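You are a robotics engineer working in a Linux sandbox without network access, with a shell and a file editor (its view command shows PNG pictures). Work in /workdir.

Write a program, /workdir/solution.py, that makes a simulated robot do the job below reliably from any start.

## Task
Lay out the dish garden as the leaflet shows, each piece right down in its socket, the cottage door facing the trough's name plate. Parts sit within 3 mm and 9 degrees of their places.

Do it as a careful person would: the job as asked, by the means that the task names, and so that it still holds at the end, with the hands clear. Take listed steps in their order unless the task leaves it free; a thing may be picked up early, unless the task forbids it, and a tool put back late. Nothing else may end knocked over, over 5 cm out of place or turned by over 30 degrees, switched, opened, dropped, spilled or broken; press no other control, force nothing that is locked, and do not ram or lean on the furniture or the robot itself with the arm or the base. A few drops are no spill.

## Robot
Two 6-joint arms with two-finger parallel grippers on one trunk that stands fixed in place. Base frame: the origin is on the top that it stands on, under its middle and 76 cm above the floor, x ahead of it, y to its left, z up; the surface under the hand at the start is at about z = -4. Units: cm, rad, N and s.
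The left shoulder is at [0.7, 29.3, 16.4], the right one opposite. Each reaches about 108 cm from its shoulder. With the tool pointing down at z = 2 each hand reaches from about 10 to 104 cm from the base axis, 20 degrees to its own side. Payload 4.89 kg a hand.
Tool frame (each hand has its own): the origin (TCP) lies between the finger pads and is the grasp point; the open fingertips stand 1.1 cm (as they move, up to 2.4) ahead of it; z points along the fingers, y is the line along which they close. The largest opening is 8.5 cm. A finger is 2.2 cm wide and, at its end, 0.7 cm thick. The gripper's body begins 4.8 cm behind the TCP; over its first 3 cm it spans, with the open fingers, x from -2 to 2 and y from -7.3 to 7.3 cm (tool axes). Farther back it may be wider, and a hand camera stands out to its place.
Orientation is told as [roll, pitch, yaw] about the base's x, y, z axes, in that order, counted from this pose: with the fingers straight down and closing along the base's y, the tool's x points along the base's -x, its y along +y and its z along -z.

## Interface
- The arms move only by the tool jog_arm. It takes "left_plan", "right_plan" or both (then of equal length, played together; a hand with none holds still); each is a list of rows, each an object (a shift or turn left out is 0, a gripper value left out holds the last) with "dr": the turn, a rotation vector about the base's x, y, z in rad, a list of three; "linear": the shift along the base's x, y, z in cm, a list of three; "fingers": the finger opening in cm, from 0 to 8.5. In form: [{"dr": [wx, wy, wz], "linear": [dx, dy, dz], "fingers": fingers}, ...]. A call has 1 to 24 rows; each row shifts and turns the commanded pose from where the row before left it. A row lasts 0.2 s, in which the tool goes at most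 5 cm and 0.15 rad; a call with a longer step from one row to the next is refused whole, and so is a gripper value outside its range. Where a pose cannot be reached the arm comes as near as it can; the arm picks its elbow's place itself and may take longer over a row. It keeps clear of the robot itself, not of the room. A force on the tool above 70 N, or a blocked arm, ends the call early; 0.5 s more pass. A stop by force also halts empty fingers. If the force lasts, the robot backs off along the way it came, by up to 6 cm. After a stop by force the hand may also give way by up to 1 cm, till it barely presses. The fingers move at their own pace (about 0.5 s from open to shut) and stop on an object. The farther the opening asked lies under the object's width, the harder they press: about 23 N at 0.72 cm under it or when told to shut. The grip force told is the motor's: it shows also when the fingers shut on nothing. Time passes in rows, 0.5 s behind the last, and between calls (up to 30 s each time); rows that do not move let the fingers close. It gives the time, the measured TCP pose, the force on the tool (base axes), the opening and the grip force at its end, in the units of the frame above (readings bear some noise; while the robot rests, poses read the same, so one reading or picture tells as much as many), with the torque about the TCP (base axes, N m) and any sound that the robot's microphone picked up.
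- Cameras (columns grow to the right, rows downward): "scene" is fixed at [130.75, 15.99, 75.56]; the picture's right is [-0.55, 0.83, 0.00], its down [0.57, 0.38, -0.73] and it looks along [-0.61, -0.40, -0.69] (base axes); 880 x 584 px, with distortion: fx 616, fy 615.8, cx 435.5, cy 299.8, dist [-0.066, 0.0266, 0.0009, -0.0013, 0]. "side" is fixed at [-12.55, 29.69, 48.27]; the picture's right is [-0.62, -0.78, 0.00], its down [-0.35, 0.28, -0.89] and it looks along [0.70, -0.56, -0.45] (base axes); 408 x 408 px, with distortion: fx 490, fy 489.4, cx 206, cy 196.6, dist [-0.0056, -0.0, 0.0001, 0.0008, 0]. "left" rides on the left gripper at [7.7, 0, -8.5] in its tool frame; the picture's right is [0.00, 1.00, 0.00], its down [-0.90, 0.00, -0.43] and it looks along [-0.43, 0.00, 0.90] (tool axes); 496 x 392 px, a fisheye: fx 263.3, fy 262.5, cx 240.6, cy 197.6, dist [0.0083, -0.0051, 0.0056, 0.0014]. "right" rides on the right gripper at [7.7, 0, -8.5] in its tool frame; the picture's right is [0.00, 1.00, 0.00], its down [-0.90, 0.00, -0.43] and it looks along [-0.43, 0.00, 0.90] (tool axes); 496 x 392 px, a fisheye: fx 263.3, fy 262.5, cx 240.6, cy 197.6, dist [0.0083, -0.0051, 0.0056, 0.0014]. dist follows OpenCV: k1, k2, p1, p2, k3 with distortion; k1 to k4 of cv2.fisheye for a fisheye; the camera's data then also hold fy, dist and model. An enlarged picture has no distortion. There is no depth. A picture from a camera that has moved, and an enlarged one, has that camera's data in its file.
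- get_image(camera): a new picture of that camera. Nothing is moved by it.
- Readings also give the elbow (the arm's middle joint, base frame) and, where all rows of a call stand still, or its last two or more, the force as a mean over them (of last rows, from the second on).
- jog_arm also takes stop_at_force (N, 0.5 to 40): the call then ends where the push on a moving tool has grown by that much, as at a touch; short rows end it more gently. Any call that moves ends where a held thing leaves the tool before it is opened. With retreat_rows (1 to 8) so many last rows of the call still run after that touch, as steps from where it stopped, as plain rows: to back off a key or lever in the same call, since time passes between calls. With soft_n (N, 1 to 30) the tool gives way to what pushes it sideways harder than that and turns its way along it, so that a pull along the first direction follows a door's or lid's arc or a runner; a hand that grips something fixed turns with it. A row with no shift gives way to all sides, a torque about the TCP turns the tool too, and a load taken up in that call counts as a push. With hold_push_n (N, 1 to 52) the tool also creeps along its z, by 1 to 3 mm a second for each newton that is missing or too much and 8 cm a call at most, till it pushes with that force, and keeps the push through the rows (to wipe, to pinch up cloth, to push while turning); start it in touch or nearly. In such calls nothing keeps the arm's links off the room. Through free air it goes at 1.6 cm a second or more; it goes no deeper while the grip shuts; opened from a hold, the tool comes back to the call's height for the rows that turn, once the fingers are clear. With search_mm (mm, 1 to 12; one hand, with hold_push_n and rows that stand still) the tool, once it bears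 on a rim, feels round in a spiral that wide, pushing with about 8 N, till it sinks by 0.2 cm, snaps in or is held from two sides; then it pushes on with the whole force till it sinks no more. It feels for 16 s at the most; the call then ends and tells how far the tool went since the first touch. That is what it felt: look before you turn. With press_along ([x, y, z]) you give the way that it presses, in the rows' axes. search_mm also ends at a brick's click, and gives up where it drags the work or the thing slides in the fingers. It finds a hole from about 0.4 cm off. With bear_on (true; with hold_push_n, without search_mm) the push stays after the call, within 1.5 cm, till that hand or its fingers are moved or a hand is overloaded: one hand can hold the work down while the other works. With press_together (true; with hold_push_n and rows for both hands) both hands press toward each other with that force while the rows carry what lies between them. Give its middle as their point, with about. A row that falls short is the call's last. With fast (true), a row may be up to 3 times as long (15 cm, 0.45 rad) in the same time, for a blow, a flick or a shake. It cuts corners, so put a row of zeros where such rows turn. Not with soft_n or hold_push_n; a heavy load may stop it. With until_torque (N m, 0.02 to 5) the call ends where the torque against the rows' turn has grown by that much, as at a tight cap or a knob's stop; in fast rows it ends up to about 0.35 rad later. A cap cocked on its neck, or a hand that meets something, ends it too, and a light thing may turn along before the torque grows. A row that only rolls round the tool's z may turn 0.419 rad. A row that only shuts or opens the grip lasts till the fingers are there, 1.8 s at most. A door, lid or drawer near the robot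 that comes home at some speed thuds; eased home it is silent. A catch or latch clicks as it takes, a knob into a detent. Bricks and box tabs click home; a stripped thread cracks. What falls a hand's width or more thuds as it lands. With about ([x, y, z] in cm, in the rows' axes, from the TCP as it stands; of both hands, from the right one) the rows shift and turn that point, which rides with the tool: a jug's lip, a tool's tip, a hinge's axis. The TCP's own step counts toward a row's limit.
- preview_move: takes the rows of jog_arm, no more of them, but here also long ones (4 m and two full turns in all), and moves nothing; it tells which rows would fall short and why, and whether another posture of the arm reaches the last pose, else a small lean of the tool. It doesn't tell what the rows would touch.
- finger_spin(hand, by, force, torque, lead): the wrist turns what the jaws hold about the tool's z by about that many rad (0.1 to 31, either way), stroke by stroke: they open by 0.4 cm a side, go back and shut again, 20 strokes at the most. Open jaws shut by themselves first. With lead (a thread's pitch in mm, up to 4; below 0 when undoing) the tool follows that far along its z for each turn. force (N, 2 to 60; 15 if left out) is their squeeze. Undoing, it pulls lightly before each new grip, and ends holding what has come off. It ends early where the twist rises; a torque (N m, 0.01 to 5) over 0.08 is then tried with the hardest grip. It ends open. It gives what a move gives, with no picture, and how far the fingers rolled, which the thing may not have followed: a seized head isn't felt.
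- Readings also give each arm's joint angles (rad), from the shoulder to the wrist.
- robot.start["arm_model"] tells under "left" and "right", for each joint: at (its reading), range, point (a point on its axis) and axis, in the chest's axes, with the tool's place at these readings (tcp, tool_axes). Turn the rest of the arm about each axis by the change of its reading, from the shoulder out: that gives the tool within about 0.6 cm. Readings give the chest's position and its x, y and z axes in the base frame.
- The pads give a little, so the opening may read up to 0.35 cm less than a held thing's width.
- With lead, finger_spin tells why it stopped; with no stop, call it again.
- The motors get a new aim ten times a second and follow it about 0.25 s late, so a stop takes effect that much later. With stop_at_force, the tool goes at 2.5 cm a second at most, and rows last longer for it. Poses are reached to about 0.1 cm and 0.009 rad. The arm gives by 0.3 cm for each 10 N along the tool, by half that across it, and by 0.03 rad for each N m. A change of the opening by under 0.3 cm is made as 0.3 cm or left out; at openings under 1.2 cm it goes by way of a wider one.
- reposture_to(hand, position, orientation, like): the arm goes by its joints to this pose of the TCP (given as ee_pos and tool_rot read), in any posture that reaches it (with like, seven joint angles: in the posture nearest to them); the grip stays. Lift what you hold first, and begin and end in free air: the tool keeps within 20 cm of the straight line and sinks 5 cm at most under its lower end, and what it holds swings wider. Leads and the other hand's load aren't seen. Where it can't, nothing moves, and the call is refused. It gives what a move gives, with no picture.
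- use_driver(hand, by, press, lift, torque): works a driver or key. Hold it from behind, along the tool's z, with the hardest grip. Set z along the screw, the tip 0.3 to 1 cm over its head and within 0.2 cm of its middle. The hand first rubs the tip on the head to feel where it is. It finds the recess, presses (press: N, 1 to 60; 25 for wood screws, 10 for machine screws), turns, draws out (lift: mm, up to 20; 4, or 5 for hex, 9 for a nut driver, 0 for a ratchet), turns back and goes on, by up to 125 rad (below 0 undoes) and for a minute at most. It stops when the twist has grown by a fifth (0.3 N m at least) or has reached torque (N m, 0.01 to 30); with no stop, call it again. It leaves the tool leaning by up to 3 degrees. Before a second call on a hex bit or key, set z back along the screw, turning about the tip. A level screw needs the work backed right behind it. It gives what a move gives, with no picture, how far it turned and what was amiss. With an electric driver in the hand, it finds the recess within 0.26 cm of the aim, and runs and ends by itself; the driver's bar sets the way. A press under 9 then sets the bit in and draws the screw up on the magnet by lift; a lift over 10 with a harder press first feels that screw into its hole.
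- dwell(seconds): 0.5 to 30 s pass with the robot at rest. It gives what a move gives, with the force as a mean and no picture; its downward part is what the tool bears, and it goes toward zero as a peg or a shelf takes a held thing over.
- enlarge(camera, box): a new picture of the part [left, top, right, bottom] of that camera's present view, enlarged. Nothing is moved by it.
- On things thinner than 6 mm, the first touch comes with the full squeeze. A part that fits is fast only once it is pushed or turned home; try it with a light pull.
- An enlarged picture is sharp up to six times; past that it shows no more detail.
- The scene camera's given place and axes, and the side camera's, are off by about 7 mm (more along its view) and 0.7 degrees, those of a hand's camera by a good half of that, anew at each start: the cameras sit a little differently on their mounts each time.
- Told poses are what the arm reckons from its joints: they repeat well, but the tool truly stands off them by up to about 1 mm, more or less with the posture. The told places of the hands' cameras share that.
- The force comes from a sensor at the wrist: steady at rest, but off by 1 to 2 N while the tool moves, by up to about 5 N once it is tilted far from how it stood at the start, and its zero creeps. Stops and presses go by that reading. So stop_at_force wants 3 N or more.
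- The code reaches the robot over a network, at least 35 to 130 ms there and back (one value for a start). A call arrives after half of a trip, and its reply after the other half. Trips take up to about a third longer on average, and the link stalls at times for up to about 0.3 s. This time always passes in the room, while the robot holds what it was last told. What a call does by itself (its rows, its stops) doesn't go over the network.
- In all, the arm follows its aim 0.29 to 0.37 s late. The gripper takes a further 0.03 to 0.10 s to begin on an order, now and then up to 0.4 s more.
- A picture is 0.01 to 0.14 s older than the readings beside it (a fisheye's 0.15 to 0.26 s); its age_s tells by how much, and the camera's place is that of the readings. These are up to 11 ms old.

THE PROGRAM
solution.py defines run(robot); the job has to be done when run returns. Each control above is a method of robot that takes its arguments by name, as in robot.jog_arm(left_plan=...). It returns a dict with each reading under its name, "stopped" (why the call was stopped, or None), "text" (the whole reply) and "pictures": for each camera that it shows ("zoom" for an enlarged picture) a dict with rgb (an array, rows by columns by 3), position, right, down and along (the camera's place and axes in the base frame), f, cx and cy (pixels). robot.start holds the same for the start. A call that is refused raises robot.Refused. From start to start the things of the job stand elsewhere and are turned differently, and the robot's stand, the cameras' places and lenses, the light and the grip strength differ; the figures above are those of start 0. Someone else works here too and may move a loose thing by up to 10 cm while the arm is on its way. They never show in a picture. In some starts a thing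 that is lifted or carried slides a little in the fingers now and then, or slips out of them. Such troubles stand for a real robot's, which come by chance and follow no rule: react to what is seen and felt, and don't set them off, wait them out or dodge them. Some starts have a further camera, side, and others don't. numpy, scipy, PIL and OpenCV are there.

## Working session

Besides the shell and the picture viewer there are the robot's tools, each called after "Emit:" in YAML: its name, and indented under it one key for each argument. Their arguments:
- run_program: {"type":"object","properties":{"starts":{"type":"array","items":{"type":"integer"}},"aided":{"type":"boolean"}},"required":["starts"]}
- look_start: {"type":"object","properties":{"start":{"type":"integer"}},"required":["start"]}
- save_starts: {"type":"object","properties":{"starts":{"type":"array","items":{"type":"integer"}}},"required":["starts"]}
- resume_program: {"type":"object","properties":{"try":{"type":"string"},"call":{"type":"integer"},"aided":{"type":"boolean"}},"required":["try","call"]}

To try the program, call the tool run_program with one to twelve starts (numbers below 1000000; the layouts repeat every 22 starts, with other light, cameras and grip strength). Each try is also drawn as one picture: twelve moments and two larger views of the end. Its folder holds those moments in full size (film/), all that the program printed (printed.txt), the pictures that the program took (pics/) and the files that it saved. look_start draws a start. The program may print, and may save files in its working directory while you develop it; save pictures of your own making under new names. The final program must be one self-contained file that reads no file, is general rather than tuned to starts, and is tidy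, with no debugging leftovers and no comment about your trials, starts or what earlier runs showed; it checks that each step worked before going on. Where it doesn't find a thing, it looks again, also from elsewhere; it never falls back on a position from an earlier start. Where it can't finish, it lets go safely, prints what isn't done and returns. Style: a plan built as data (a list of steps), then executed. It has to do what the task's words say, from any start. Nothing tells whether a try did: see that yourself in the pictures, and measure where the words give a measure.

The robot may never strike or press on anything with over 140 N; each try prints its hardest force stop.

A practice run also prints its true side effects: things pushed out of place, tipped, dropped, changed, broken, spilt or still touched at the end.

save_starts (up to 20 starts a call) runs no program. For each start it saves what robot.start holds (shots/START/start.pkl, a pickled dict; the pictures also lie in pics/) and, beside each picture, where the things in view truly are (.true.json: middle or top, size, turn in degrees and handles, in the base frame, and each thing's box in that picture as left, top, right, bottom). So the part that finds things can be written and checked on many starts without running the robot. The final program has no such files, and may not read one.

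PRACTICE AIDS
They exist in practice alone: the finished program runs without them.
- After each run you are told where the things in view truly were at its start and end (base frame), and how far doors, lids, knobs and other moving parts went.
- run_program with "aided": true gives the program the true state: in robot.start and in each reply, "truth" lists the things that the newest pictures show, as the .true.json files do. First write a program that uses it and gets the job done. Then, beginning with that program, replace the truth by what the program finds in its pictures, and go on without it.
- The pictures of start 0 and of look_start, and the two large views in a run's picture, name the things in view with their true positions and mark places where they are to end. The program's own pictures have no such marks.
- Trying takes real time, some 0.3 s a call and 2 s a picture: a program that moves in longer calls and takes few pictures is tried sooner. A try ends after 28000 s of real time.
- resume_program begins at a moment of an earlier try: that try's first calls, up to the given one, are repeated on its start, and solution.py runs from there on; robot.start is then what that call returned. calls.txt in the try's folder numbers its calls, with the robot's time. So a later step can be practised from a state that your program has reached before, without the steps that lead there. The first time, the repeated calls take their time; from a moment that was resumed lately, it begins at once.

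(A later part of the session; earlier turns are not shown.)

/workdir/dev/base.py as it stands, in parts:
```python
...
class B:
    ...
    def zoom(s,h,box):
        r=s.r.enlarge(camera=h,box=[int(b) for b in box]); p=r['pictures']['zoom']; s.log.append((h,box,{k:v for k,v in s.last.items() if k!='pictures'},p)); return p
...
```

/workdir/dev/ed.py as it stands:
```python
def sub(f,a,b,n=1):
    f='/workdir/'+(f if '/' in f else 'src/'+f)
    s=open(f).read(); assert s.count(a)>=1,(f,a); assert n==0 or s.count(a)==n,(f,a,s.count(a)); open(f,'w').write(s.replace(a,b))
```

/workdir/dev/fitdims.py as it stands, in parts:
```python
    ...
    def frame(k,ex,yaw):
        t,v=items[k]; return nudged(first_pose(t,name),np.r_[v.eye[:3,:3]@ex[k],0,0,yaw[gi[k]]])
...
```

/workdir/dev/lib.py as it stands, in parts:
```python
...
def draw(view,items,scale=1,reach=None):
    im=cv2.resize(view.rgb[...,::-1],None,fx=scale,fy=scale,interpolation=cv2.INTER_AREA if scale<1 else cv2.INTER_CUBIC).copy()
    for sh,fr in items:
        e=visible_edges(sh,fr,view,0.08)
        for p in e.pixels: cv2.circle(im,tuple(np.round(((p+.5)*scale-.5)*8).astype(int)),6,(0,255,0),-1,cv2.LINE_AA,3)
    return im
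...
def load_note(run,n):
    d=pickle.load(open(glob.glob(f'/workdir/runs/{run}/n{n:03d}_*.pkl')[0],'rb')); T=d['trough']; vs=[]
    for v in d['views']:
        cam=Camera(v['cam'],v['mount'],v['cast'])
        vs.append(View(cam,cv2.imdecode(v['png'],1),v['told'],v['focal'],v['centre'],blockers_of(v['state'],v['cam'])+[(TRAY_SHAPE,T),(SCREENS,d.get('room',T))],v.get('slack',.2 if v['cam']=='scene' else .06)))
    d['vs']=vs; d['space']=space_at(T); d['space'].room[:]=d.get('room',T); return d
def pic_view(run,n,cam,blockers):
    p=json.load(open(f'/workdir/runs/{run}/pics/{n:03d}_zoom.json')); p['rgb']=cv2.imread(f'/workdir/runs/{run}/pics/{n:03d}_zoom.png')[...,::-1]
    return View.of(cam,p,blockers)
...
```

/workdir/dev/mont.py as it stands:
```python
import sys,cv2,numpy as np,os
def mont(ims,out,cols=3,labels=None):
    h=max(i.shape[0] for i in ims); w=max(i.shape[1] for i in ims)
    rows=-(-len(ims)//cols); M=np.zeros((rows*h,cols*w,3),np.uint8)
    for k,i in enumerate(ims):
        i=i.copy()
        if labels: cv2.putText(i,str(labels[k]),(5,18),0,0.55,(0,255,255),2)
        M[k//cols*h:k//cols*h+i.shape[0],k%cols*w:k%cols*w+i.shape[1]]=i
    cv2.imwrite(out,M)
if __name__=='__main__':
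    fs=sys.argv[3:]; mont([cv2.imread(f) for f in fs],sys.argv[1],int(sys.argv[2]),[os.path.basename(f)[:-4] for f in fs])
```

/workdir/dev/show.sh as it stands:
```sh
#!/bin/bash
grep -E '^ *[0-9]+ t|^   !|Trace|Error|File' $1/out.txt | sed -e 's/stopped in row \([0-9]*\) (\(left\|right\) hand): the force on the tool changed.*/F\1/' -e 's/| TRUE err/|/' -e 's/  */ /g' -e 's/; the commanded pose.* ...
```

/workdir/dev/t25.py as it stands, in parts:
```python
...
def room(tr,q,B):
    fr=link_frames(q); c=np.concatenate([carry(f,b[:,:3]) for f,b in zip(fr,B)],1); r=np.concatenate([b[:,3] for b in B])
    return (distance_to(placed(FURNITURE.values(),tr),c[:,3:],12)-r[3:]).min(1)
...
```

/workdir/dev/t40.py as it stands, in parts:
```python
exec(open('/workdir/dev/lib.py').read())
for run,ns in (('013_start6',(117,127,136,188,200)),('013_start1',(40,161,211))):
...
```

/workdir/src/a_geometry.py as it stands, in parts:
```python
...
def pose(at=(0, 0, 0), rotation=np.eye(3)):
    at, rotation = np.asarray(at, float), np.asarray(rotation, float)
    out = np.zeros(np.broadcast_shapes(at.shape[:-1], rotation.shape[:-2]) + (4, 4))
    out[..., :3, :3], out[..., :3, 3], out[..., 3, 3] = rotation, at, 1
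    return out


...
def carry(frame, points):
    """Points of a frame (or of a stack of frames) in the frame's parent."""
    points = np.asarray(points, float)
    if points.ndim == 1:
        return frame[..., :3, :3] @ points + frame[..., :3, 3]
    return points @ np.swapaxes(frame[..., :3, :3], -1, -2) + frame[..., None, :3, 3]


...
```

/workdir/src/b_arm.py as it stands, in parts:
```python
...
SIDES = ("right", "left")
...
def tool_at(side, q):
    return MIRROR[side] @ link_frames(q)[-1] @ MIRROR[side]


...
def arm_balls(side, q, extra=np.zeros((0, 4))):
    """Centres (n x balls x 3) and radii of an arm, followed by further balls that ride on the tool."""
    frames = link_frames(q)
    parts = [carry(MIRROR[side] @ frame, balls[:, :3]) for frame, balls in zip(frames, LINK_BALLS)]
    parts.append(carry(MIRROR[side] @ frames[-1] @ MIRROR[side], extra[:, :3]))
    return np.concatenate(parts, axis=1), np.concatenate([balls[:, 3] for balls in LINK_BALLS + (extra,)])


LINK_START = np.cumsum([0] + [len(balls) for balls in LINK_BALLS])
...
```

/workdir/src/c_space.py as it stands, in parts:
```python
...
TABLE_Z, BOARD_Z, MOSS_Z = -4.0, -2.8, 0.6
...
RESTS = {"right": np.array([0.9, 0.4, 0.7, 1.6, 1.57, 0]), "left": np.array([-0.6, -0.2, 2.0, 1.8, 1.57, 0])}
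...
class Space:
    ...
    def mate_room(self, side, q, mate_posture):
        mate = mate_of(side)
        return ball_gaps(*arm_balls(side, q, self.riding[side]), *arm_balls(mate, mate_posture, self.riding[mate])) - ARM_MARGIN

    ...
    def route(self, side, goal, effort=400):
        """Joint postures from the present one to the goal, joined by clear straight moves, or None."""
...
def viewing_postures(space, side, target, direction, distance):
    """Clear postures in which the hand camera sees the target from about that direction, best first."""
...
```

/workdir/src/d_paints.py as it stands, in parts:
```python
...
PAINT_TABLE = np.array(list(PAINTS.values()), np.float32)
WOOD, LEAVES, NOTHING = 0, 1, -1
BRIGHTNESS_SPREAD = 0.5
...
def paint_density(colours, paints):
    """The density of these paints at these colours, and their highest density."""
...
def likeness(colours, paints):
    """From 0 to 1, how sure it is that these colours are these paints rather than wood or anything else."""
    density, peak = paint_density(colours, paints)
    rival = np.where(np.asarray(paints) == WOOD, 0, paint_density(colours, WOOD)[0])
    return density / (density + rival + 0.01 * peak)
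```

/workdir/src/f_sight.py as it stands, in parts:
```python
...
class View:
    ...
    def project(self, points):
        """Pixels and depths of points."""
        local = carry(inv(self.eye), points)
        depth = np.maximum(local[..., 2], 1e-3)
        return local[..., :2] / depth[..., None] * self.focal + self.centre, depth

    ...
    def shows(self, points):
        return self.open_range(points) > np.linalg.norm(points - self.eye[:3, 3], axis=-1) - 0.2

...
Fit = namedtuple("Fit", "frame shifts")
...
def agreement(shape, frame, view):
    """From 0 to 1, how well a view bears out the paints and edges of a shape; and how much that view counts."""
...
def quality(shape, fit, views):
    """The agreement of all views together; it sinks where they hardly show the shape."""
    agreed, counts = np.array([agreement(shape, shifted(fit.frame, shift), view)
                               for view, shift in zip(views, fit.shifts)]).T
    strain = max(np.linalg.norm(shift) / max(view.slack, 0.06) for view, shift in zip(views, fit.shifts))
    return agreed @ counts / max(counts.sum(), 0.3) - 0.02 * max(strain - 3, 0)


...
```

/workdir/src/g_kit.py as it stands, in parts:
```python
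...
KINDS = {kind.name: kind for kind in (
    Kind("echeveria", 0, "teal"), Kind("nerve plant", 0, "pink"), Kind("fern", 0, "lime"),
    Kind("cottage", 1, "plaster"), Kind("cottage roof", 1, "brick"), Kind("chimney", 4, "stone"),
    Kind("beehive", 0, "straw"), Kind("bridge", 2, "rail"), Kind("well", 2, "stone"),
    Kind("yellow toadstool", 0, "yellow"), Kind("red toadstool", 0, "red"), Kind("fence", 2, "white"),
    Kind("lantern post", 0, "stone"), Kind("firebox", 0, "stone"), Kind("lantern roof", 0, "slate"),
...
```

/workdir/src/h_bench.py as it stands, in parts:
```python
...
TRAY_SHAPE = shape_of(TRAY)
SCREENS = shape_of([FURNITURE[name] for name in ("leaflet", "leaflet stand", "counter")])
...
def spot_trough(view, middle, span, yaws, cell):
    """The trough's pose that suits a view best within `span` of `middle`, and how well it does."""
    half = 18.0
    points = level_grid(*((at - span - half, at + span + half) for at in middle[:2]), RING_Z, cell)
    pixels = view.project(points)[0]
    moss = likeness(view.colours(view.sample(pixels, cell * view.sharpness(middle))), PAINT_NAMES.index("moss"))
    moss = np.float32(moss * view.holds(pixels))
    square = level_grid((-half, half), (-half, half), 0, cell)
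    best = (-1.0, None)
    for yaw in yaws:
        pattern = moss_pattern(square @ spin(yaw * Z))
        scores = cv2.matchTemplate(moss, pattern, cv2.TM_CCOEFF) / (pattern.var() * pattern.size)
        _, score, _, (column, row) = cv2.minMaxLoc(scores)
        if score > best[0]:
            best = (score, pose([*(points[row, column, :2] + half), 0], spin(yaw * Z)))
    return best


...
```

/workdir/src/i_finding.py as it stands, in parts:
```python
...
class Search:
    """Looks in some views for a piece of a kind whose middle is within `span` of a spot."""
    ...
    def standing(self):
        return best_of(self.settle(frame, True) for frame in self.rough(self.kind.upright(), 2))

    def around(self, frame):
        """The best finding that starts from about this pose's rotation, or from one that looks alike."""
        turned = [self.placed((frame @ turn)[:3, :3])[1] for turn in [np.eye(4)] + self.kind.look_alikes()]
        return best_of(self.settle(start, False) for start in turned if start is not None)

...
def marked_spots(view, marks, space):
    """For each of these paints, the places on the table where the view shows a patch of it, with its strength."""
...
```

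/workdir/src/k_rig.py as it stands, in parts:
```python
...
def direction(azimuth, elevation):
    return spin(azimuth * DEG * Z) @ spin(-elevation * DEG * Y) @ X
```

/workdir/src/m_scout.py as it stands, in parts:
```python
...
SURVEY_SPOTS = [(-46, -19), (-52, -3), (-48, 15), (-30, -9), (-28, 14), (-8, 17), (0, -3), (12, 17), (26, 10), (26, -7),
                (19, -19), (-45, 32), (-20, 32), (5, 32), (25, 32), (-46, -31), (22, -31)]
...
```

```bash
cd /workdir && bash dev/show.sh runs/017_start3 210 | grep -v ' found '; echo; bash dev/show.sh runs/017_start21 210 | grep -v ' found '
```

```text
 1 t17 c11 trough [ 74.66 -23.83 0. ] -0.01 5 [array([-0.22, -0.37, -0.6 ]), array([0., 0., 0.]), array([ 0.01, 0.09, -0.28]), array([0., 0., 0.])] 
 2 t53 c24 trough [ 74.78 -24.22 0. ] -0.00 9 [array([ 0.07, -0.31, -0.61]), array([0.02, 0.22, 0.05]), array([ 0.03, -0.22, -0.8 ]), array([0., 0., 0.])] 
 19 t86 c34 study fern q 0.54 foot [-5.2 -2.71 0.62] tilt 50.2 yaw 102 | [-34.92 7.94 3.61] tilt 0 yaw 112.0 foot -4.0
 21 t97 c39 study fern q 0.58 foot [ 9.77 -4.07 0.58] tilt 0.0 yaw -3 S | [-19.85 4.31 4.63] tilt 0 yaw 112.0 foot -4.0
 22 t97 c39 move echeveria left seat w2.40 cost 1.6 tilts 20/20 cam low tip-foot [-0.28 -0.49 1.89] 
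 23 t111 c43 confirm echeveria q 0.93 foot [-53.2 8.85 -4. ] tilt 0.0 yaw -12 S True | [ 0.09 -0.17 0. ] tilt 0 yaw 109.0 foot -4.0
 24 t111 c43 move echeveria left seat w2.40 cost 1.3 tilts 20/20 cam low tip-foot [-0.15 -0.54 1.89] 
 25 t120 c47 gripped 2.48 2.40 [0.2, 0.0, 0.0] 
 26 t130 c54 sight echeveria q 0.76 foot [-10.51 -5.58 1.47] tilt 1.5 yaw 75 moved [ 0.28 0.01 -0.03] 1.43 | [ 0.31 -0.07 -0.04] tilt 3 yaw -164.0 foot 1.4 REG [('track', np.float64(0.93)), ('l', 0.71, [0.25, -
 27 t138 c57 touch [ 0.05 -0.05 0.01] [0.5, 1.0, 1.1] True 
 28 t141 c61 check echeveria q 0.89 foot [-10.8 -5.59 -0.58] tilt 0.2 yaw -0 off [ 0.02 -0.03 0.02] | [ 0.09 -0.01 0.02] tilt 0 yaw -163.0 foot -0.6 REG [('track', np.float64(0.93)), ('s', 0.93, [-0.06, -0.02])
 29 t150 c66 study nerve plant q 0.87 foot [26.33 17.26 -2.75] tilt 86.3 yaw 112 | [ 0.03 -0.02 0.01] tilt 87 yaw -9.0 foot -4.9
 30 t150 c66 move nerve plant right stage w2.40 cost 7.1 tilts 37/30 cam low tip-foot [-0.08 0.02 2.32] 
 31 t166 c71 confirm nerve plant q 0.82 foot [26.02 17.15 -2.93] tilt 86.7 yaw 113 True | [-0.26 -0.12 -0.19] tilt 87 yaw -9.0 foot -4.9
 32 t166 c71 move nerve plant right stage w2.40 cost 7.2 tilts 36/30 cam low tip-foot [-0.08 0.02 2.32] 
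 33 t174 c75 gripped 2.31 2.40 [0.6, 1.8, 2.4] 
 34 t201 c88 study nerve plant q 0.80 foot [-13.94 25.25 -2.87] tilt 87.3 yaw 42 | [-0.02 0.1 -0.15] tilt 87 yaw -92.0 foot -4.9
 35 t201 c88 move nerve plant right seat w2.40 cost 2.4 tilts 37/50 cam low tip-foot [ 0.08 -0. 2.4 ] 
 36 t208 c92 confirm nerve plant q 0.82 foot [-13.9 25.3 -2.92] tilt 87.3 yaw 43 True | [ 0.03 0.15 -0.2 ] tilt 87 yaw -92.0 foot -4.9
 37 t208 c92 move nerve plant right seat w2.40 cost 2.2 tilts 37/50 cam low tip-foot [ 0.08 -0. 2.4 ] 
 38 t217 c96 gripped 2.83 2.40 [-0.3, -0.5, 1.6] 
 39 t232 c104 sight nerve plant q 0.91 foot [-5.93 -5.68 1.48] tilt 1.3 yaw -133 moved [ 0.02 -0.14 -0.03] 1.50 | [ 0.05 -0.24 -0.17] tilt 1 yaw 62.0 foot 1.5 REG [('track', np.float64(0.87)), ('r', 0.81, [0.22
 40 t238 c107 touch [-0.05 -0. 0.73] [-1.2, -1.4, -0.2] True 
 41 t256 c108 search [-0.09 0.06 -0.58] [-0.3, -0.5, 8.2] clock: 256.0 left_ee_pos: [46.37, 53.27, 24.98] left_tool_rot: [0.002, 0.007, 0.595] left_ 
 42 t259 c111 SLID [-0.06 -0.08 -0.04] 0.00 REG [('track', np.float64(0.88))]
 43 t259 c112 check nerve plant q 0.76 foot [-6.01 -5.47 -0.62] tilt 0.1 yaw -0 off [ 0. 0.02 -0.02] | [-0.18 -0.17 -0.12] tilt 0 yaw 61.0 foot -0.6 REG [('s', 0.88, [-0.02, -0.02]), ('r', 0.8, [0.14, -0.06])]
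 44 t259 c112 move fern right seat w2.40 cost 1.0 tilts 20/20 cam low tip-foot [-0.28 -0.49 1.89] 
 45 t263 c115 confirm fern q 0.59 foot [ 9.85 -3.97 0.6 ] tilt 0.0 yaw -5 S True | [-19.82 4.33 4.6 ] tilt 0 yaw 112.0 foot -4.0
 46 t263 c115 move fern right seat w2.40 cost 1.0 tilts 20/20 cam low tip-foot [-0.28 -0.49 1.89] 
 47 t271 c119 gripped 1.40 2.40 [-0.5, -1.3, 0.3] 
 48 t271 c119 SETBACK fern the fingers closed on nothing 
 50 t291 c129 study fern q 0.57 foot [3.44 7.57 0.38] tilt 4.7 yaw -0 | [-26.13 16.09 4.38] tilt 0 yaw 112.0 foot -4.0
 51 t291 c129 move fern right seat w2.40 cost 1.1 tilts 25/20 cam low tip-foot [-0.24 -0.51 1.89] 
 52 t295 c132 confirm fern q 0.63 foot [3.42 7.45 0.4 ] tilt 6.5 yaw -0 True | [-26.14 16.07 4.39] tilt 0 yaw 112.0 foot -4.0
 53 t295 c132 move fern right seat w2.40 cost 1.0 tilts 26/20 cam low tip-foot [-0.2 -0.53 1.89] 
 54 t303 c136 gripped 1.40 2.40 [-0.3, -1.2, -0.1] 
 55 t303 c136 SETBACK fern the fingers closed on nothing 
 57 t329 c147 study fern q 0.57 foot [12.27 4.73 0.63] tilt 0.0 yaw 1 S | [-17.41 13.04 4.64] tilt 0 yaw 112.0 foot -4.0
 58 t329 c147 move fern right seat w2.40 cost 1.0 tilts 20/20 cam low tip-foot [ 0.15 -0.54 1.89] 
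 59 t333 c150 confirm fern q 0.61 foot [12.32 4.77 0.63] tilt 0.0 yaw -1 S True | [-17.36 13.08 4.64] tilt 0 yaw 112.0 foot -4.0
 60 t333 c150 move fern right seat w2.40 cost 1.0 tilts 20/20 cam low tip-foot [ 0.28 -0.49 1.89] 
 61 t341 c154 gripped 1.40 2.40 [-0.2, -0.6, -0.6] 
 62 t341 c154 SETBACK fern the fingers closed on nothing 
 64 t355 c164 study fern q 0.57 foot [12.46 4.83 0.01] tilt 7.9 yaw -1 | [-17.47 12.81 3.99] tilt 0 yaw 112.0 foot -4.0
 65 t355 c164 move fern right seat w2.40 cost 1.3 tilts 12/20 cam low tip-foot [-0.45 -0.34 1.89] 
 66 t359 c167 confirm fern q 0.70 foot [12.43 4.8 0.02] tilt 7.1 yaw -1 True | [-17.47 12.82 4.01] tilt 0 yaw 112.0 foot -4.0
 67 t359 c167 move fern right seat w2.40 cost 1.2 tilts 13/20 cam low tip-foot [-0.26 -0.34 2.26] 
 68 t367 c171 gripped 1.40 2.40 [-0.7, -1.1, 0.3] 
 69 t367 c171 SETBACK fern the fingers closed on nothing 
 71 t382 c181 study fern q 0.58 foot [12.08 4.81 0.63] tilt 0.0 yaw 6 S | [-17.6 13.12 4.64] tilt 0 yaw 112.0 foot -4.0
 72 t382 c181 move fern right seat w2.40 cost 1.1 tilts 20/20 cam low tip-foot [ 0.49 -0.28 1.89] 
 73 t387 c184 confirm fern q 0.62 foot [11.97 4.74 0.62] tilt 0.0 yaw 4 S True | [-17.71 13.04 4.63] tilt 0 yaw 112.0 foot -4.0
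 74 t387 c184 move fern right seat w2.40 cost 1.0 tilts 20/20 cam low tip-foot [ 0.49 -0.28 1.89] 
 75 t395 c188 gripped 1.40 2.40 [0.2, -0.5, 0.3] 
 76 t395 c188 SETBACK fern the fingers closed on nothing 
Traceback (most recent call last):
 File "solution.py", line 2476, in run
 File "solution.py", line 2372, in run
 File "solution.py", line 2334, in seat
 File "solution.py", line 2045, in locate
 File "solution.py", line 2015, in find
 File "solution.py", line 2004, in lookouts
 File "solution.py", line 1937, in look
 File "solution.py", line 1847, in look
 File "solution.py", line 2447, in call
 raise TimeoutError('dev limit')
TimeoutError: dev limit
 77 t400 c193 end cpu 66.08 real 901.81 ['fern', 'cottage', 'cottage roof', 'chimney', 'beehive', 'bridge', 'well', 'yellow toadstool', 'red toadstool', 'fence', 'fence', 'lantern post', 'firebox', 'lantern roo

 1 t17 c11 trough [ 74.88 -24.38 0. ] -0.00 5 [array([-0.27, 0.22, -1.22]), array([0., 0., 0.]), array([ 0.15, -0.39, -0.01]), array([0., 0., 0.])] 
 2 t56 c25 trough [ 74.83 -24.32 0. ] -0.00 9 [array([-0.12, 0.19, -1.45]), array([-0.1 , -0.44, 0.49]), array([ 0.16, -0.32, -0.01]), array([0., 0., 0.])] 
 18 t100 c36 study fern q 0.84 foot [13.07 17.39 -2.81] tilt 84.9 yaw 33 | [-0.1 -0.05 0.06] tilt 85 yaw 169.0 foot -4.7
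 19 t108 c41 study lantern roof q 0.67 foot [-50.58 17.18 -2.42] tilt 139.4 yaw 61 | [ 0.05 -0.73 -1.06] tilt 30 yaw -164.0 foot -4.2
 ! 65 None {'right hand out of reach, approached as far as the arm can': 'row 20 (row 20: the arm would meet the other arm; short by 1.8 cm and 0.035 rad)'}
 20 t153 c65 STEP SETBACK find_the_pieces a pose was out of reach 
 21 t166 c71 study echeveria q 0.85 foot [-50.28 -18.4 -2.88] tilt 88.1 yaw -16 | [-0.12 -0. -0.19] tilt 88 yaw 163.0 foot -4.3
 22 t166 c71 move echeveria right stage w2.40 cost 8.4 tilts 23/70 cam up tip-foot [ 0.19 -0.09 2.24] 
 23 t172 c74 confirm echeveria q 0.92 foot [-50.33 -18.34 -2.87] tilt 88.5 yaw -14 True | [-0.17 0.05 -0.2 ] tilt 88 yaw 163.0 foot -4.3
 24 t172 c74 move echeveria right stage w2.40 cost 8.4 tilts 24/70 cam up tip-foot [ 0.19 -0.09 2.24] 
 25 t181 c78 gripped 2.36 2.40 [-0.9, 0.8, 0.0] 
 26 t201 c86 sight echeveria q 0.54 foot [-14.28 25.17 -2.64] tilt 1.2 yaw 176 moved [-0.27 0.13 0.11] 1.44 | [-0.1 0.12 0.06] tilt 0 yaw 6.0 foot -2.7
 27 t209 c90 move echeveria left seat w2.40 cost 1.4 tilts 20/20 cam low tip-foot [-0.15 0.54 1.89] 
 28 t218 c94 confirm echeveria q 0.91 foot [-13.93 24.93 -4. ] tilt 0.0 yaw -23 S True | [-0.1 0.01 -0. ] tilt 0 yaw 6.0 foot -4.0
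 29 t218 c94 move echeveria left seat w2.40 cost 1.1 tilts 20/20 cam low tip-foot [ 0.28 -0.49 1.89] 
 30 t227 c98 gripped 2.88 2.40 [0.6, -0.8, 1.7] 
 ! 101 stopped in row 4 (left hand): the held thing left the tool
 31 t232 c101 SETBACK echeveria it slipped out of the fingers 
 33 t245 c111 study echeveria q 0.87 foot [-13.09 23.09 -2.74] tilt 89.1 yaw -5 | [ 0.02 -0.22 0.3 ] tilt 89 yaw 40.0 foot -5.0
 34 t245 c111 move echeveria right seat w2.40 cost 2.3 tilts 49/40 cam low tip-foot [ 0.2 -0. 2.37] 
 35 t254 c115 confirm echeveria q 0.92 foot [-13.09 23.2 -2.83] tilt 88.9 yaw -7 True | [ 0.02 -0.11 0.22] tilt 89 yaw 40.0 foot -5.0
 36 t254 c115 move echeveria right seat w2.40 cost 2.3 tilts 49/40 cam low tip-foot [ 0.2 -0. 2.37] 
 37 t262 c119 gripped 2.52 2.40 [-1.2, 2.1, 1.1] 
 38 t276 c127 sight echeveria q 0.88 foot [-10.71 -5.7 1.31] tilt 2.1 yaw -134 moved [ 0.05 -0.11 -0.1 ] 1.92 | [0.08 0.06 0.01] tilt 2 yaw -84.0 foot 1.3 REG [('track', np.float64(0.92)), ('r', 0.91, [-0.01, -
 39 t283 c130 touch [-0.02 -0.01 0.03] [1.3, 1.5, 1.5] True 
 40 t286 c134 check echeveria q 0.80 foot [-10.8 -5.59 -0.61] tilt 0.1 yaw -0 off [ 0.01 -0.01 -0.01] | [ 0.13 0.09 -0.01] tilt 0 yaw -84.0 foot -0.6 REG [('track', np.float64(0.92)), ('s', 0.92, [-0.03, -0.01]
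 ! 163 None {'right hand out of reach, approached as far as the arm can': 'row 20 (row 20: the arm would meet the other arm; short by 0.5 cm and 0.0 rad)'}
 41 t334 c163 STEP SETBACK seat a pose was out of reach REG [('track', np.float64(0.94))]
 42 t334 c163 move fern left seat w2.40 cost 2.3 tilts 45/40 cam low tip-foot [0.2 0.02 2.37] 
 43 t346 c168 confirm fern q 0.92 foot [13.17 17.35 -2.82] tilt 84.9 yaw 33 True | [-0.01 -0.09 0.04] tilt 85 yaw 169.0 foot -4.7
 44 t346 c168 move fern left seat w2.40 cost 1.9 tilts 45/40 cam low tip-foot [0.2 0.02 2.37] 
 45 t354 c172 gripped 2.36 2.40 [1.7, -2.1, 6.9] 
 46 t370 c180 sight fern q 0.81 foot [ 2. -5.67 1.63] tilt 2.0 yaw -95 moved [ 0.05 -0.17 0.25] 1.85 | [ 0.23 -0.25 -0.02] tilt 7 yaw 6.0 foot 1.4 REG [('track', np.float64(0.92)), ('l', 0.9, [-0.03, -0.1]), ('
 47 t376 c183 touch [0.01 0.01 1.06] [1.9, -1.3, 2.7] True 
 ! 184 stopped in row 3 (left hand): it sank and bears again, or is held from two sides
 48 t384 c184 search [ 0.28 -0.32 0.01] [0.4, -1.9, 2.3] clock: 383.8 left_ee_pos: [77.03, -28.51, 3.44] left_tool_rot: [-0.082, -0.701, -1.526] le 
 49 t387 c188 check fern q 0.76 foot [ 1.98 -5.49 -0.6 ] tilt 0.1 yaw 0 off [-0.01 0.01 -0. ] | [ 0.11 -0.11 0.05] tilt 0 yaw 8.0 foot -0.6 REG [('track', np.float64(0.92)), ('s', 0.92, [-0.04, 0.04]), ('l', 0.
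 50 t387 c188 move cottage right seat w4.60 cost 2.8 tilts 0/0 cam low tip-foot [-0. -0. 2.] 
 51 t405 c194 confirm cottage q 0.76 foot [-39.89 -20.56 -4.01] tilt 0.1 yaw -98 S True | [ 0.05 0.02 -0.01] tilt 0 yaw 83.0 foot -4.0
 52 t405 c194 move cottage right seat w4.60 cost 2.4 tilts 0/0 cam low tip-foot [-0. -0.6 1.7] 
Traceback (most recent call last):
 File "solution.py", line 2476, in run
 File "solution.py", line 2372, in run
 File "solution.py", line 2336, in seat
 File "solution.py", line 2291, in handle
 File "solution.py", line 2300, in carry_out
 File "solution.py", line 2150, in pick
 File "solution.py", line 1803, in feel
 File "solution.py", line 1786, in play
 File "solution.py", line 1768, in jog
 File "solution.py", line 2447, in call
 raise TimeoutError('dev limit')
TimeoutError: dev limit
 53 t407 c196 end cpu 49.81 real 900.56 ['nerve plant', 'cottage', 'cottage roof', 'chimney', 'beehive', 'bridge', 'well', 'yellow toadstool', 'red toadstool', 'fence', 'fence', 'lantern post', 'firebox', 'lant
```

```bash
cd /workdir && ls runs/017_start21/pics | grep png | head -20 | tr '\n' ' '; sed -n 58,68p runs/017_start21/calls.txt | cut -c1-150; python - <<'E'
import cv2,numpy as np,glob
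a=[cv2.imread(f) for f in (sorted(glob.glob('/workdir/runs/017_start21/pics/*zoom.png'))[12],sorted(glob.glob('/workdir/runs/017_start3/pics/*zoom.png'))[12],'/workdir/shots/21/pics/000_scene.png','/workdir/shots/3/pics/000_scene.png')]
print([x.shape for x in a])
a=[cv2.resize(x,(750,int(750*x.shape[0]/x.shape[1]))) for x in a]
h=lambda u,v:np.hstack([np.pad(x,((0,max(u.shape[0],v.shape[0])-x.shape[0]),(0,0),(0,0))) for x in (u,v)])
cv2.imwrite('/workdir/v/a.jpg',np.vstack([h(a[0],a[1]),h(a[2],a[3])]))
E
```

```text
000_left.png 000_right.png 000_scene.png 000_side.png 001_zoom.png 003_zoom.png 006_zoom.png 008_zoom.png 011_zoom.png 013_zoom.png 021_zoom.png 023_zoom.png 026_zoom.png 032_zoom.png 036_zoom.png 037_zoom.png 038_zoom.png 039_zoom.png 042_zoom.png 046_zoom.png 58 139.8 s enlarge
59 141.9 s jog_arm
60 142.0 s enlarge
61 145.4 s jog_arm
62 145.5 s enlarge
63 148.1 s jog_arm
64 148.2 s enlarge
65 152.9 s jog_arm
66 161.6 s jog_arm
67 163.3 s jog_arm
68 163.4 s enlarge
[(580, 880, 3), (580, 880, 3), (584, 880, 3), (584, 880, 3)]
```

View /workdir/v/a.jpg

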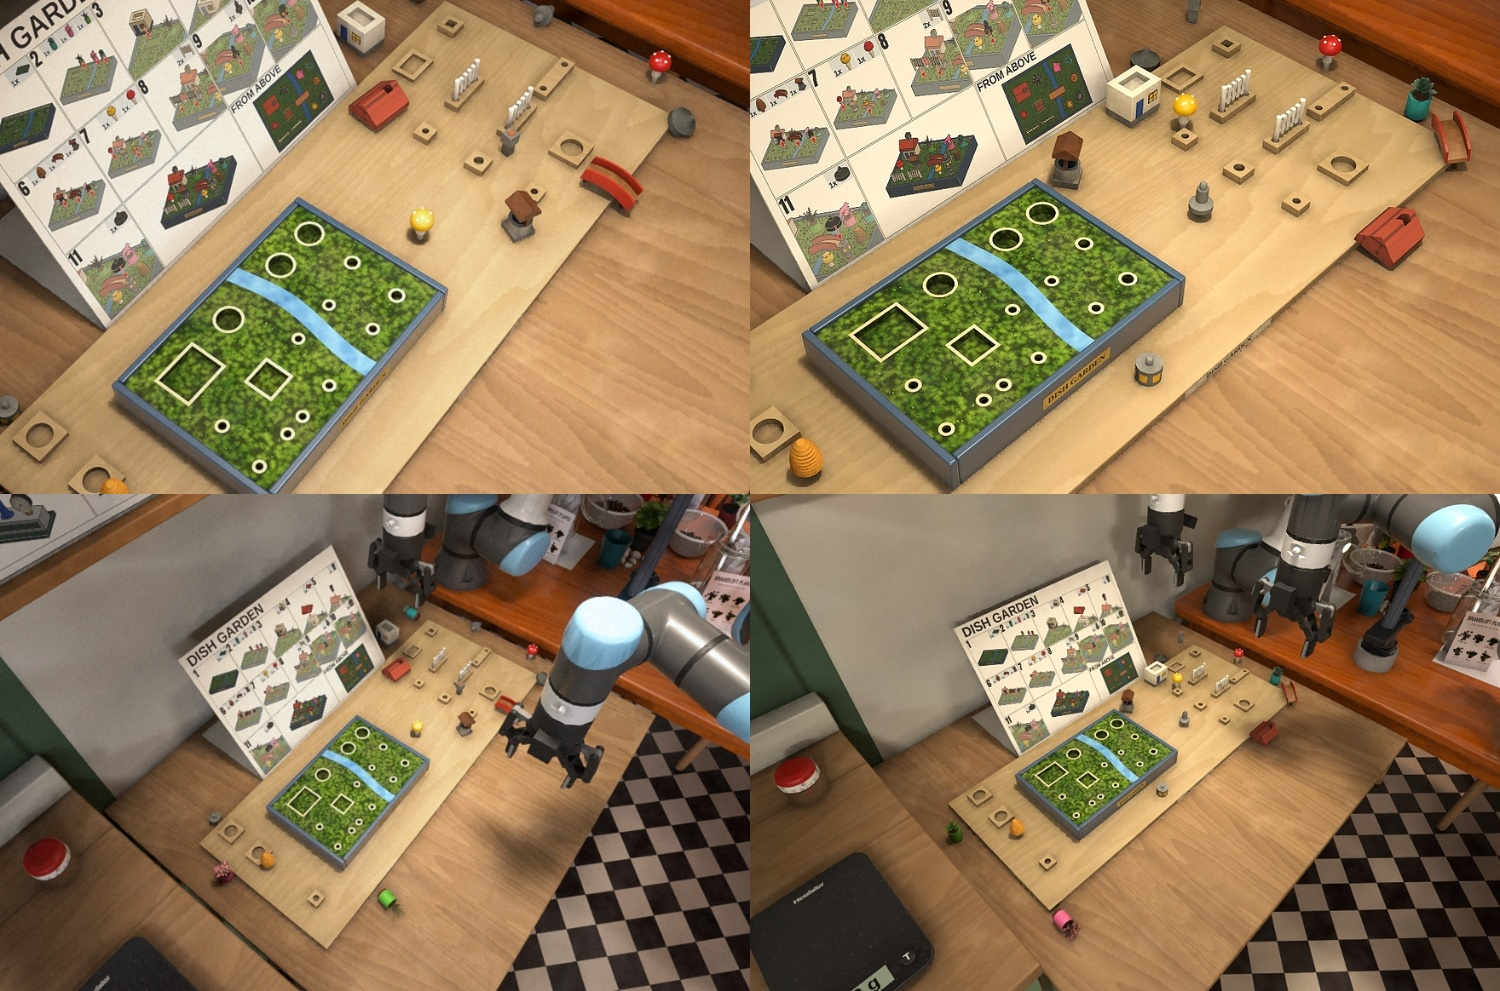

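```bash
cd /workdir && cat > dev/t42.py <<'E'
exec(open('/workdir/dev/lib.py').read())
ims=[]
for run,n,name,at in (('017_start21',18,'nerve plant',[102.7,-31.5,-1.5]),('017_start3',19,'fern',[104.4,-32.6,-1.1])):
    d=load_note(run,n); cam=[v.camera for v in d['vs'] if v.camera.name=='scene'][0]; sp=d['space']; k=KINDS[name]
    nums=[int(os.path.basename(f)[:3]) for f in sorted(glob.glob(f'/workdir/runs/{run}/pics/*zoom.png'))]
    v=pic_view(run,nums[13],cam,[(TRAY_SHAPE,sp.trough),(SCREENS,sp.room)]); at=np.array(at)
    print(nums[10:15],'shows',v.shows(around(at,1.5)).mean(),replace(v,wary=True).shows(around(at,1.5)).mean(),v.project(at))
    print([(round(float(s),2),(p-sp.room[:3,3]).round(0)) for s,p in sorted(marked_spots(v,[k.mark],sp)[k.mark],key=lambda e:-e[0])][:10])
    S=Search(k,[v],at,2.6,sp); f=S.standing(); print(f.quality,f.frame is not None and f.frame[:3,3])
    fr=pose([at[0],at[1],-4]); print(agreement(k.shape,fr,v))
    im=draw(v,[(k.shape,fr),(SCREENS,sp.room)]); c=v.project(at)[0].astype(int); ims.append(cv2.resize(np.pad(im,((150,150),(150,150),(0,0)))[c[1]+50:c[1]+250,c[0]+50:c[0]+250],(600,600)))
cv2.imwrite('/workdir/v/a.jpg',np.hstack(ims))
E
python dev/t42.py
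```

```text
[36, 37, 38, 39, 42] shows 1.0 1.0 (array([303.24, 342.06]), np.float64(95.57567215437595))
[(0.49, array([28., -6., -2.]))]
0.30890903021034605 [102.63 -31.45  -4.  ]
(np.float64(0.727834534444086), np.float64(0.12096528053770005))
[34, 35, 36, 37, 40] shows 1.0 1.0 (array([252.37, 298.46]), np.float64(89.23103784306795))
[(0.46, array([29., -7., -2.])), (0.44, array([13.,  6.,  2.])), (0.42, array([-4., -1.,  2.])), (0.38, array([5., 9., 2.])), (0.36, array([ 6., -6.,  2.])), (0.36, array([10., -3.,  2.])), (0.35, array([-10.,  -6.,   2.])), (0.34, array([-10.,   3.,   2.])), (0.31, array([-4., -6.,  2.])), (0.31, array([-7.,  8.,  2.]))]
0.4659763514743073 [104.26 -32.52  -4.  ]
(np.float64(0.4680559028915455), np.float64(0.21925448975808698))
```

View /workdir/v/a.jpg

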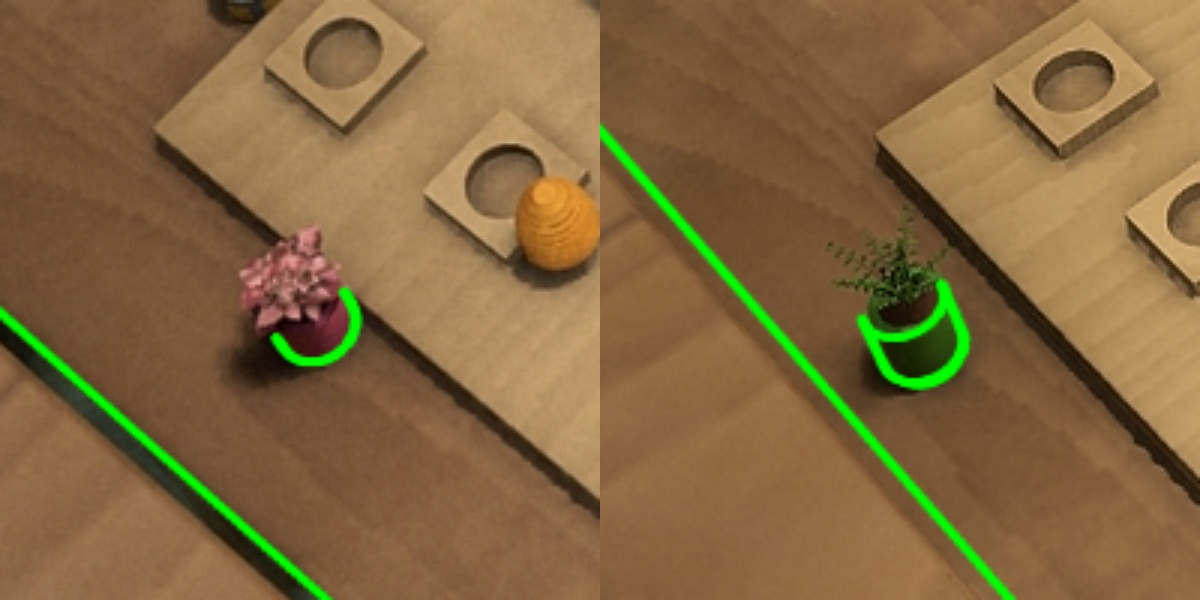

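```bash
cd /workdir && cat > dev/t43.py <<'E'
exec(open('/workdir/dev/lib.py').read())
for run,ns in (('017_start3',(19,21,45,50,57,64,66)),('017_start21',(18,43,46,49))):
    for n in ns:
        d=load_note(run,n); k=KINDS['fern']; vs=[replace(v,wary=True) for v in d['vs']]
        print(run[4:],n,round(float(quality(k.shape,Fit(d['frame'],np.zeros((len(vs),3))),vs)),2),end='; ')
print()
E
python dev/t43.py; python - <<'E'
exec(open('/workdir/dev/ed.py').read())
sub('d_paints.py','''    rival = np.where(np.asarray(paints) == WOOD, 0, paint_density(colours, WOOD)[0])
    return density / (density + rival + 0.01 * peak)''','''    rivals = sum(np.where(np.asarray(paints) == rival, 0, paint_density(colours, rival)[0]) for rival in (WOOD, MOSS))
    return density / (density + rivals + 0.01 * peak)''')
sub('d_paints.py','WOOD, LEAVES, NOTHING = 0, 1, -1','WOOD, LEAVES, MOSS, NOTHING = 0, 1, 2, -1')
sub('d_paints.py','rather than wood or anything else','rather than wood, moss or anything else')
sub('h_bench.py','PAINT_NAMES.index("moss")','MOSS')
E
python dev/t43.py
cat > dev/t44.py <<'E'
exec(open('/workdir/dev/lib.py').read())
d=load_note('017_start21',19); sp=d['space']; S=d['state']; sp.postures={s:np.delete(S[s+'_joint angles'],2) for s in SIDES}; print(sp.postures)
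sp.postures['left']=RESTS['left'].copy()
for spot in carry(sp.room,[[*s,TABLE_Z+2] for s in SURVEY_SPOTS]):
    for p in islice(viewing_postures(sp,'right',spot,direction(120,55),32),3):
        if path:=sp.route('right',p,100):
            q=np.vstack([np.linspace(a,b,30) for a,b in zip(path,path[1:])]); r=sp.mate_room('right',q,sp.postures['left']); i=r.argmin()
            c,rad=arm_balls('right',q[i],sp.riding['right']); c2,rad2=arm_balls('left',sp.postures['left'],sp.riding['left']); g=np.linalg.norm(c[0][:,None]-c2[0],axis=-1)-rad[:,None]-rad2; a,b=np.unravel_index(g.argmin(),g.shape)
            print((spot-sp.room[:3,3])[:2].round(),len(path),f'{r.min():.1f} end {r[-1]:.1f}',a,b,tool_at('right',p)[0,:3,3]); sp.postures['right']=p; break
print(LINK_START)
E
python dev/t44.py; sed -n 40,66p runs/017_start21/calls.txt | tr '\n' ';'
```

```text
start3 19 0.66; start3 21 0.54; start3 45 0.58; start3 50 0.61; start3 57 0.57; start3 64 0.63; start3 66 0.69; start21 18 0.86; start21 43 0.9; start21 46 0.0; start21 49 0.73; 
start3 19 0.34; start3 21 0.26; start3 45 0.49; start3 50 0.24; start3 57 0.29; start3 64 0.29; start3 66 0.48; start21 18 0.78; start21 43 0.83; start21 46 0.0; start21 49 0.71; 
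{'right': array([1.16, 0.05, 2.18, 1.94, 2.21, 1.51]), 'left': array([-0.6 , -0.2 ,  2.  ,  1.8 ,  1.57, -0.  ])}
[-46. -19.] 2 12.1 end 22.7 35 9 [ 24.4  -21.55   9.78]
[-52.  -3.] 2 16.4 end 16.4 35 9 [20.57 -8.43 14.43]
[-48.  15.] 2 4.1 end 4.1 35 10 [25.86  7.38 16.75]
[-30.  -9.] 2 4.1 end 21.8 35 10 [ 34.78 -19.54  13.32]
[-28.  14.] 2 12.2 end 12.2 35 9 [32.77  2.47 14.38]
[-8. 17.] 2 12.2 end 23.9 35 9 [52.78  5.44 14.38]
[-0. -3.] 2 23.9 end 26.8 30 8 [ 63.26 -10.14  12.14]
[12. 17.] 2 26.2 end 26.2 15 15 [72.78  5.41 14.38]
[26. 10.] 2 26.2 end 28.4 15 15 [89.97 -1.7  12.33]
[26. -7.] 2 28.4 end 34.1 15 8 [ 98.12 -13.02  14.89]
[ 19. -19.] 2 34.1 end 38.6 15 5 [ 83.77 -29.62  13.32]
[-45.  32.] 2 -2.9 end -2.9 51 6 [28.89 24.38 16.75]
[-20.  32.] 2 -2.9 end 14.5 51 6 [49.03 15.34 17.79]
[ 5. 32.] 2 14.5 end 23.1 35 30 [67.06 16.74 14.66]
[25. 32.] 2 23.1 end 28.6 15 15 [87.2   9.43 15.89]
[-46. -31.] 4 27.8 end 40.6 15 15 [ 26.34 -41.71  15.16]
[ 22. -31.] 5 23.9 end 40.0 35 8 [ 90.94 -47.72  17.79]
[ 0  3 16 30 35 41]
40 107.9 s enlarge;41 108.0 s enlarge;42 114.1 s jog_arm;43 115.6 s jog_arm;44 115.7 s enlarge;45 120.3 s jog_arm;46 120.4 s enlarge;47 122.8 s jog_arm;48 122.9 s enlarge;49 126.9 s jog_arm;50 127.0 s enlarge;51 130.5 s jog_arm;52 130.6 s enlarge;53 132.6 s jog_arm;54 132.7 s enlarge;55 136.2 s jog_arm;56 136.2 s enlarge;57 139.7 s jog_arm;58 139.8 s enlarge;59 141.9 s jog_arm;60 142.0 s enlarge;61 145.4 s jog_arm;62 145.5 s enlarge;63 148.1 s jog_arm;64 148.2 s enlarge;65 152.9 s jog_arm;66 161.6 s jog_arm;
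```

```bash
cd /workdir && cat > dev/t45.py <<'E'
exec(open('/workdir/dev/lib.py').read())
run='017_start21'; d=load_note(run,19); cam=[v.camera for v in d['vs'] if v.camera.name=='right'][0]; sp=d['space']; k=KINDS['nerve plant']; at=np.array([102.7,-31.5,-1.5]); ims=[]
scam=[v.camera for v in d['vs'] if v.camera.name=='scene'][0]
wide=pic_view(run,26+0,scam,[]) if 0 else None
nums=[int(os.path.basename(f)[:3]) for f in sorted(glob.glob(f'/workdir/runs/{run}/pics/*zoom.png'))]; print(nums[:32])
wide=pic_view(run,39,scam,[(TRAY_SHAPE,sp.trough),(SCREENS,sp.room)])
for n in nums[24:32]:
    v=pic_view(run,n,cam,[(TRAY_SHAPE,sp.trough),(SCREENS,sp.room)])
    if not v.shows(at[None])[0]: continue
    sp_=sorted(marked_spots(v,[k.mark],sp)[k.mark],key=lambda e:-e[0]); print(n,[(round(float(s),2),(p-sp.room[:3,3]).round(0)) for s,p in sp_][:5])
    for vs in ([v],[v,wide]):
        S=Search(k,vs,sp_[0][1] if sp_ else at,2.6,sp); f=S.standing(); print(f.quality,f.frame is not None and f.frame[:3,3],f.frame is not None and [agreement(k.shape,f.frame,u) for u in S.views])
    im=draw(v,[(k.shape,pose([at[0],at[1],-4]))]); c=v.project(at)[0].astype(int); ims.append(cv2.resize(np.pad(im,((150,150),(150,150),(0,0)))[c[1]:c[1]+300,c[0]:c[0]+300],(500,500)))
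cv2.imwrite('/workdir/v/a.jpg',np.hstack(ims))
E
python dev/t45.py
```

```text
[1, 3, 6, 8, 11, 13, 21, 23, 26, 32, 36, 37, 38, 39, 42, 46, 47, 50, 52, 53, 57, 60, 62, 65, 67, 69, 72, 74, 76, 79, 81, 86]
74 []
0.0 False False
0.3026306045068441 [102.64 -31.45  -4.  ] [(0.0, 0.0), (np.float64(0.7732560245536428), np.float64(0.11866380456014335))]
76 []
0.0 False False
0.3026306045068441 [102.64 -31.45  -4.  ] [(0.0, 0.0), (np.float64(0.7732560245536428), np.float64(0.11866380456014335))]
79 []
0.0 False False
0.30890903013979143 [102.63 -31.45  -4.  ] [(0.0, 0.0), (np.float64(0.7526038427138687), np.float64(0.12158999844885635))]
81 []
0.0 False False
0.30890903013979143 [102.63 -31.45  -4.  ] [(0.0, 0.0), (np.float64(0.7526038427138687), np.float64(0.12158999844885635))]
```

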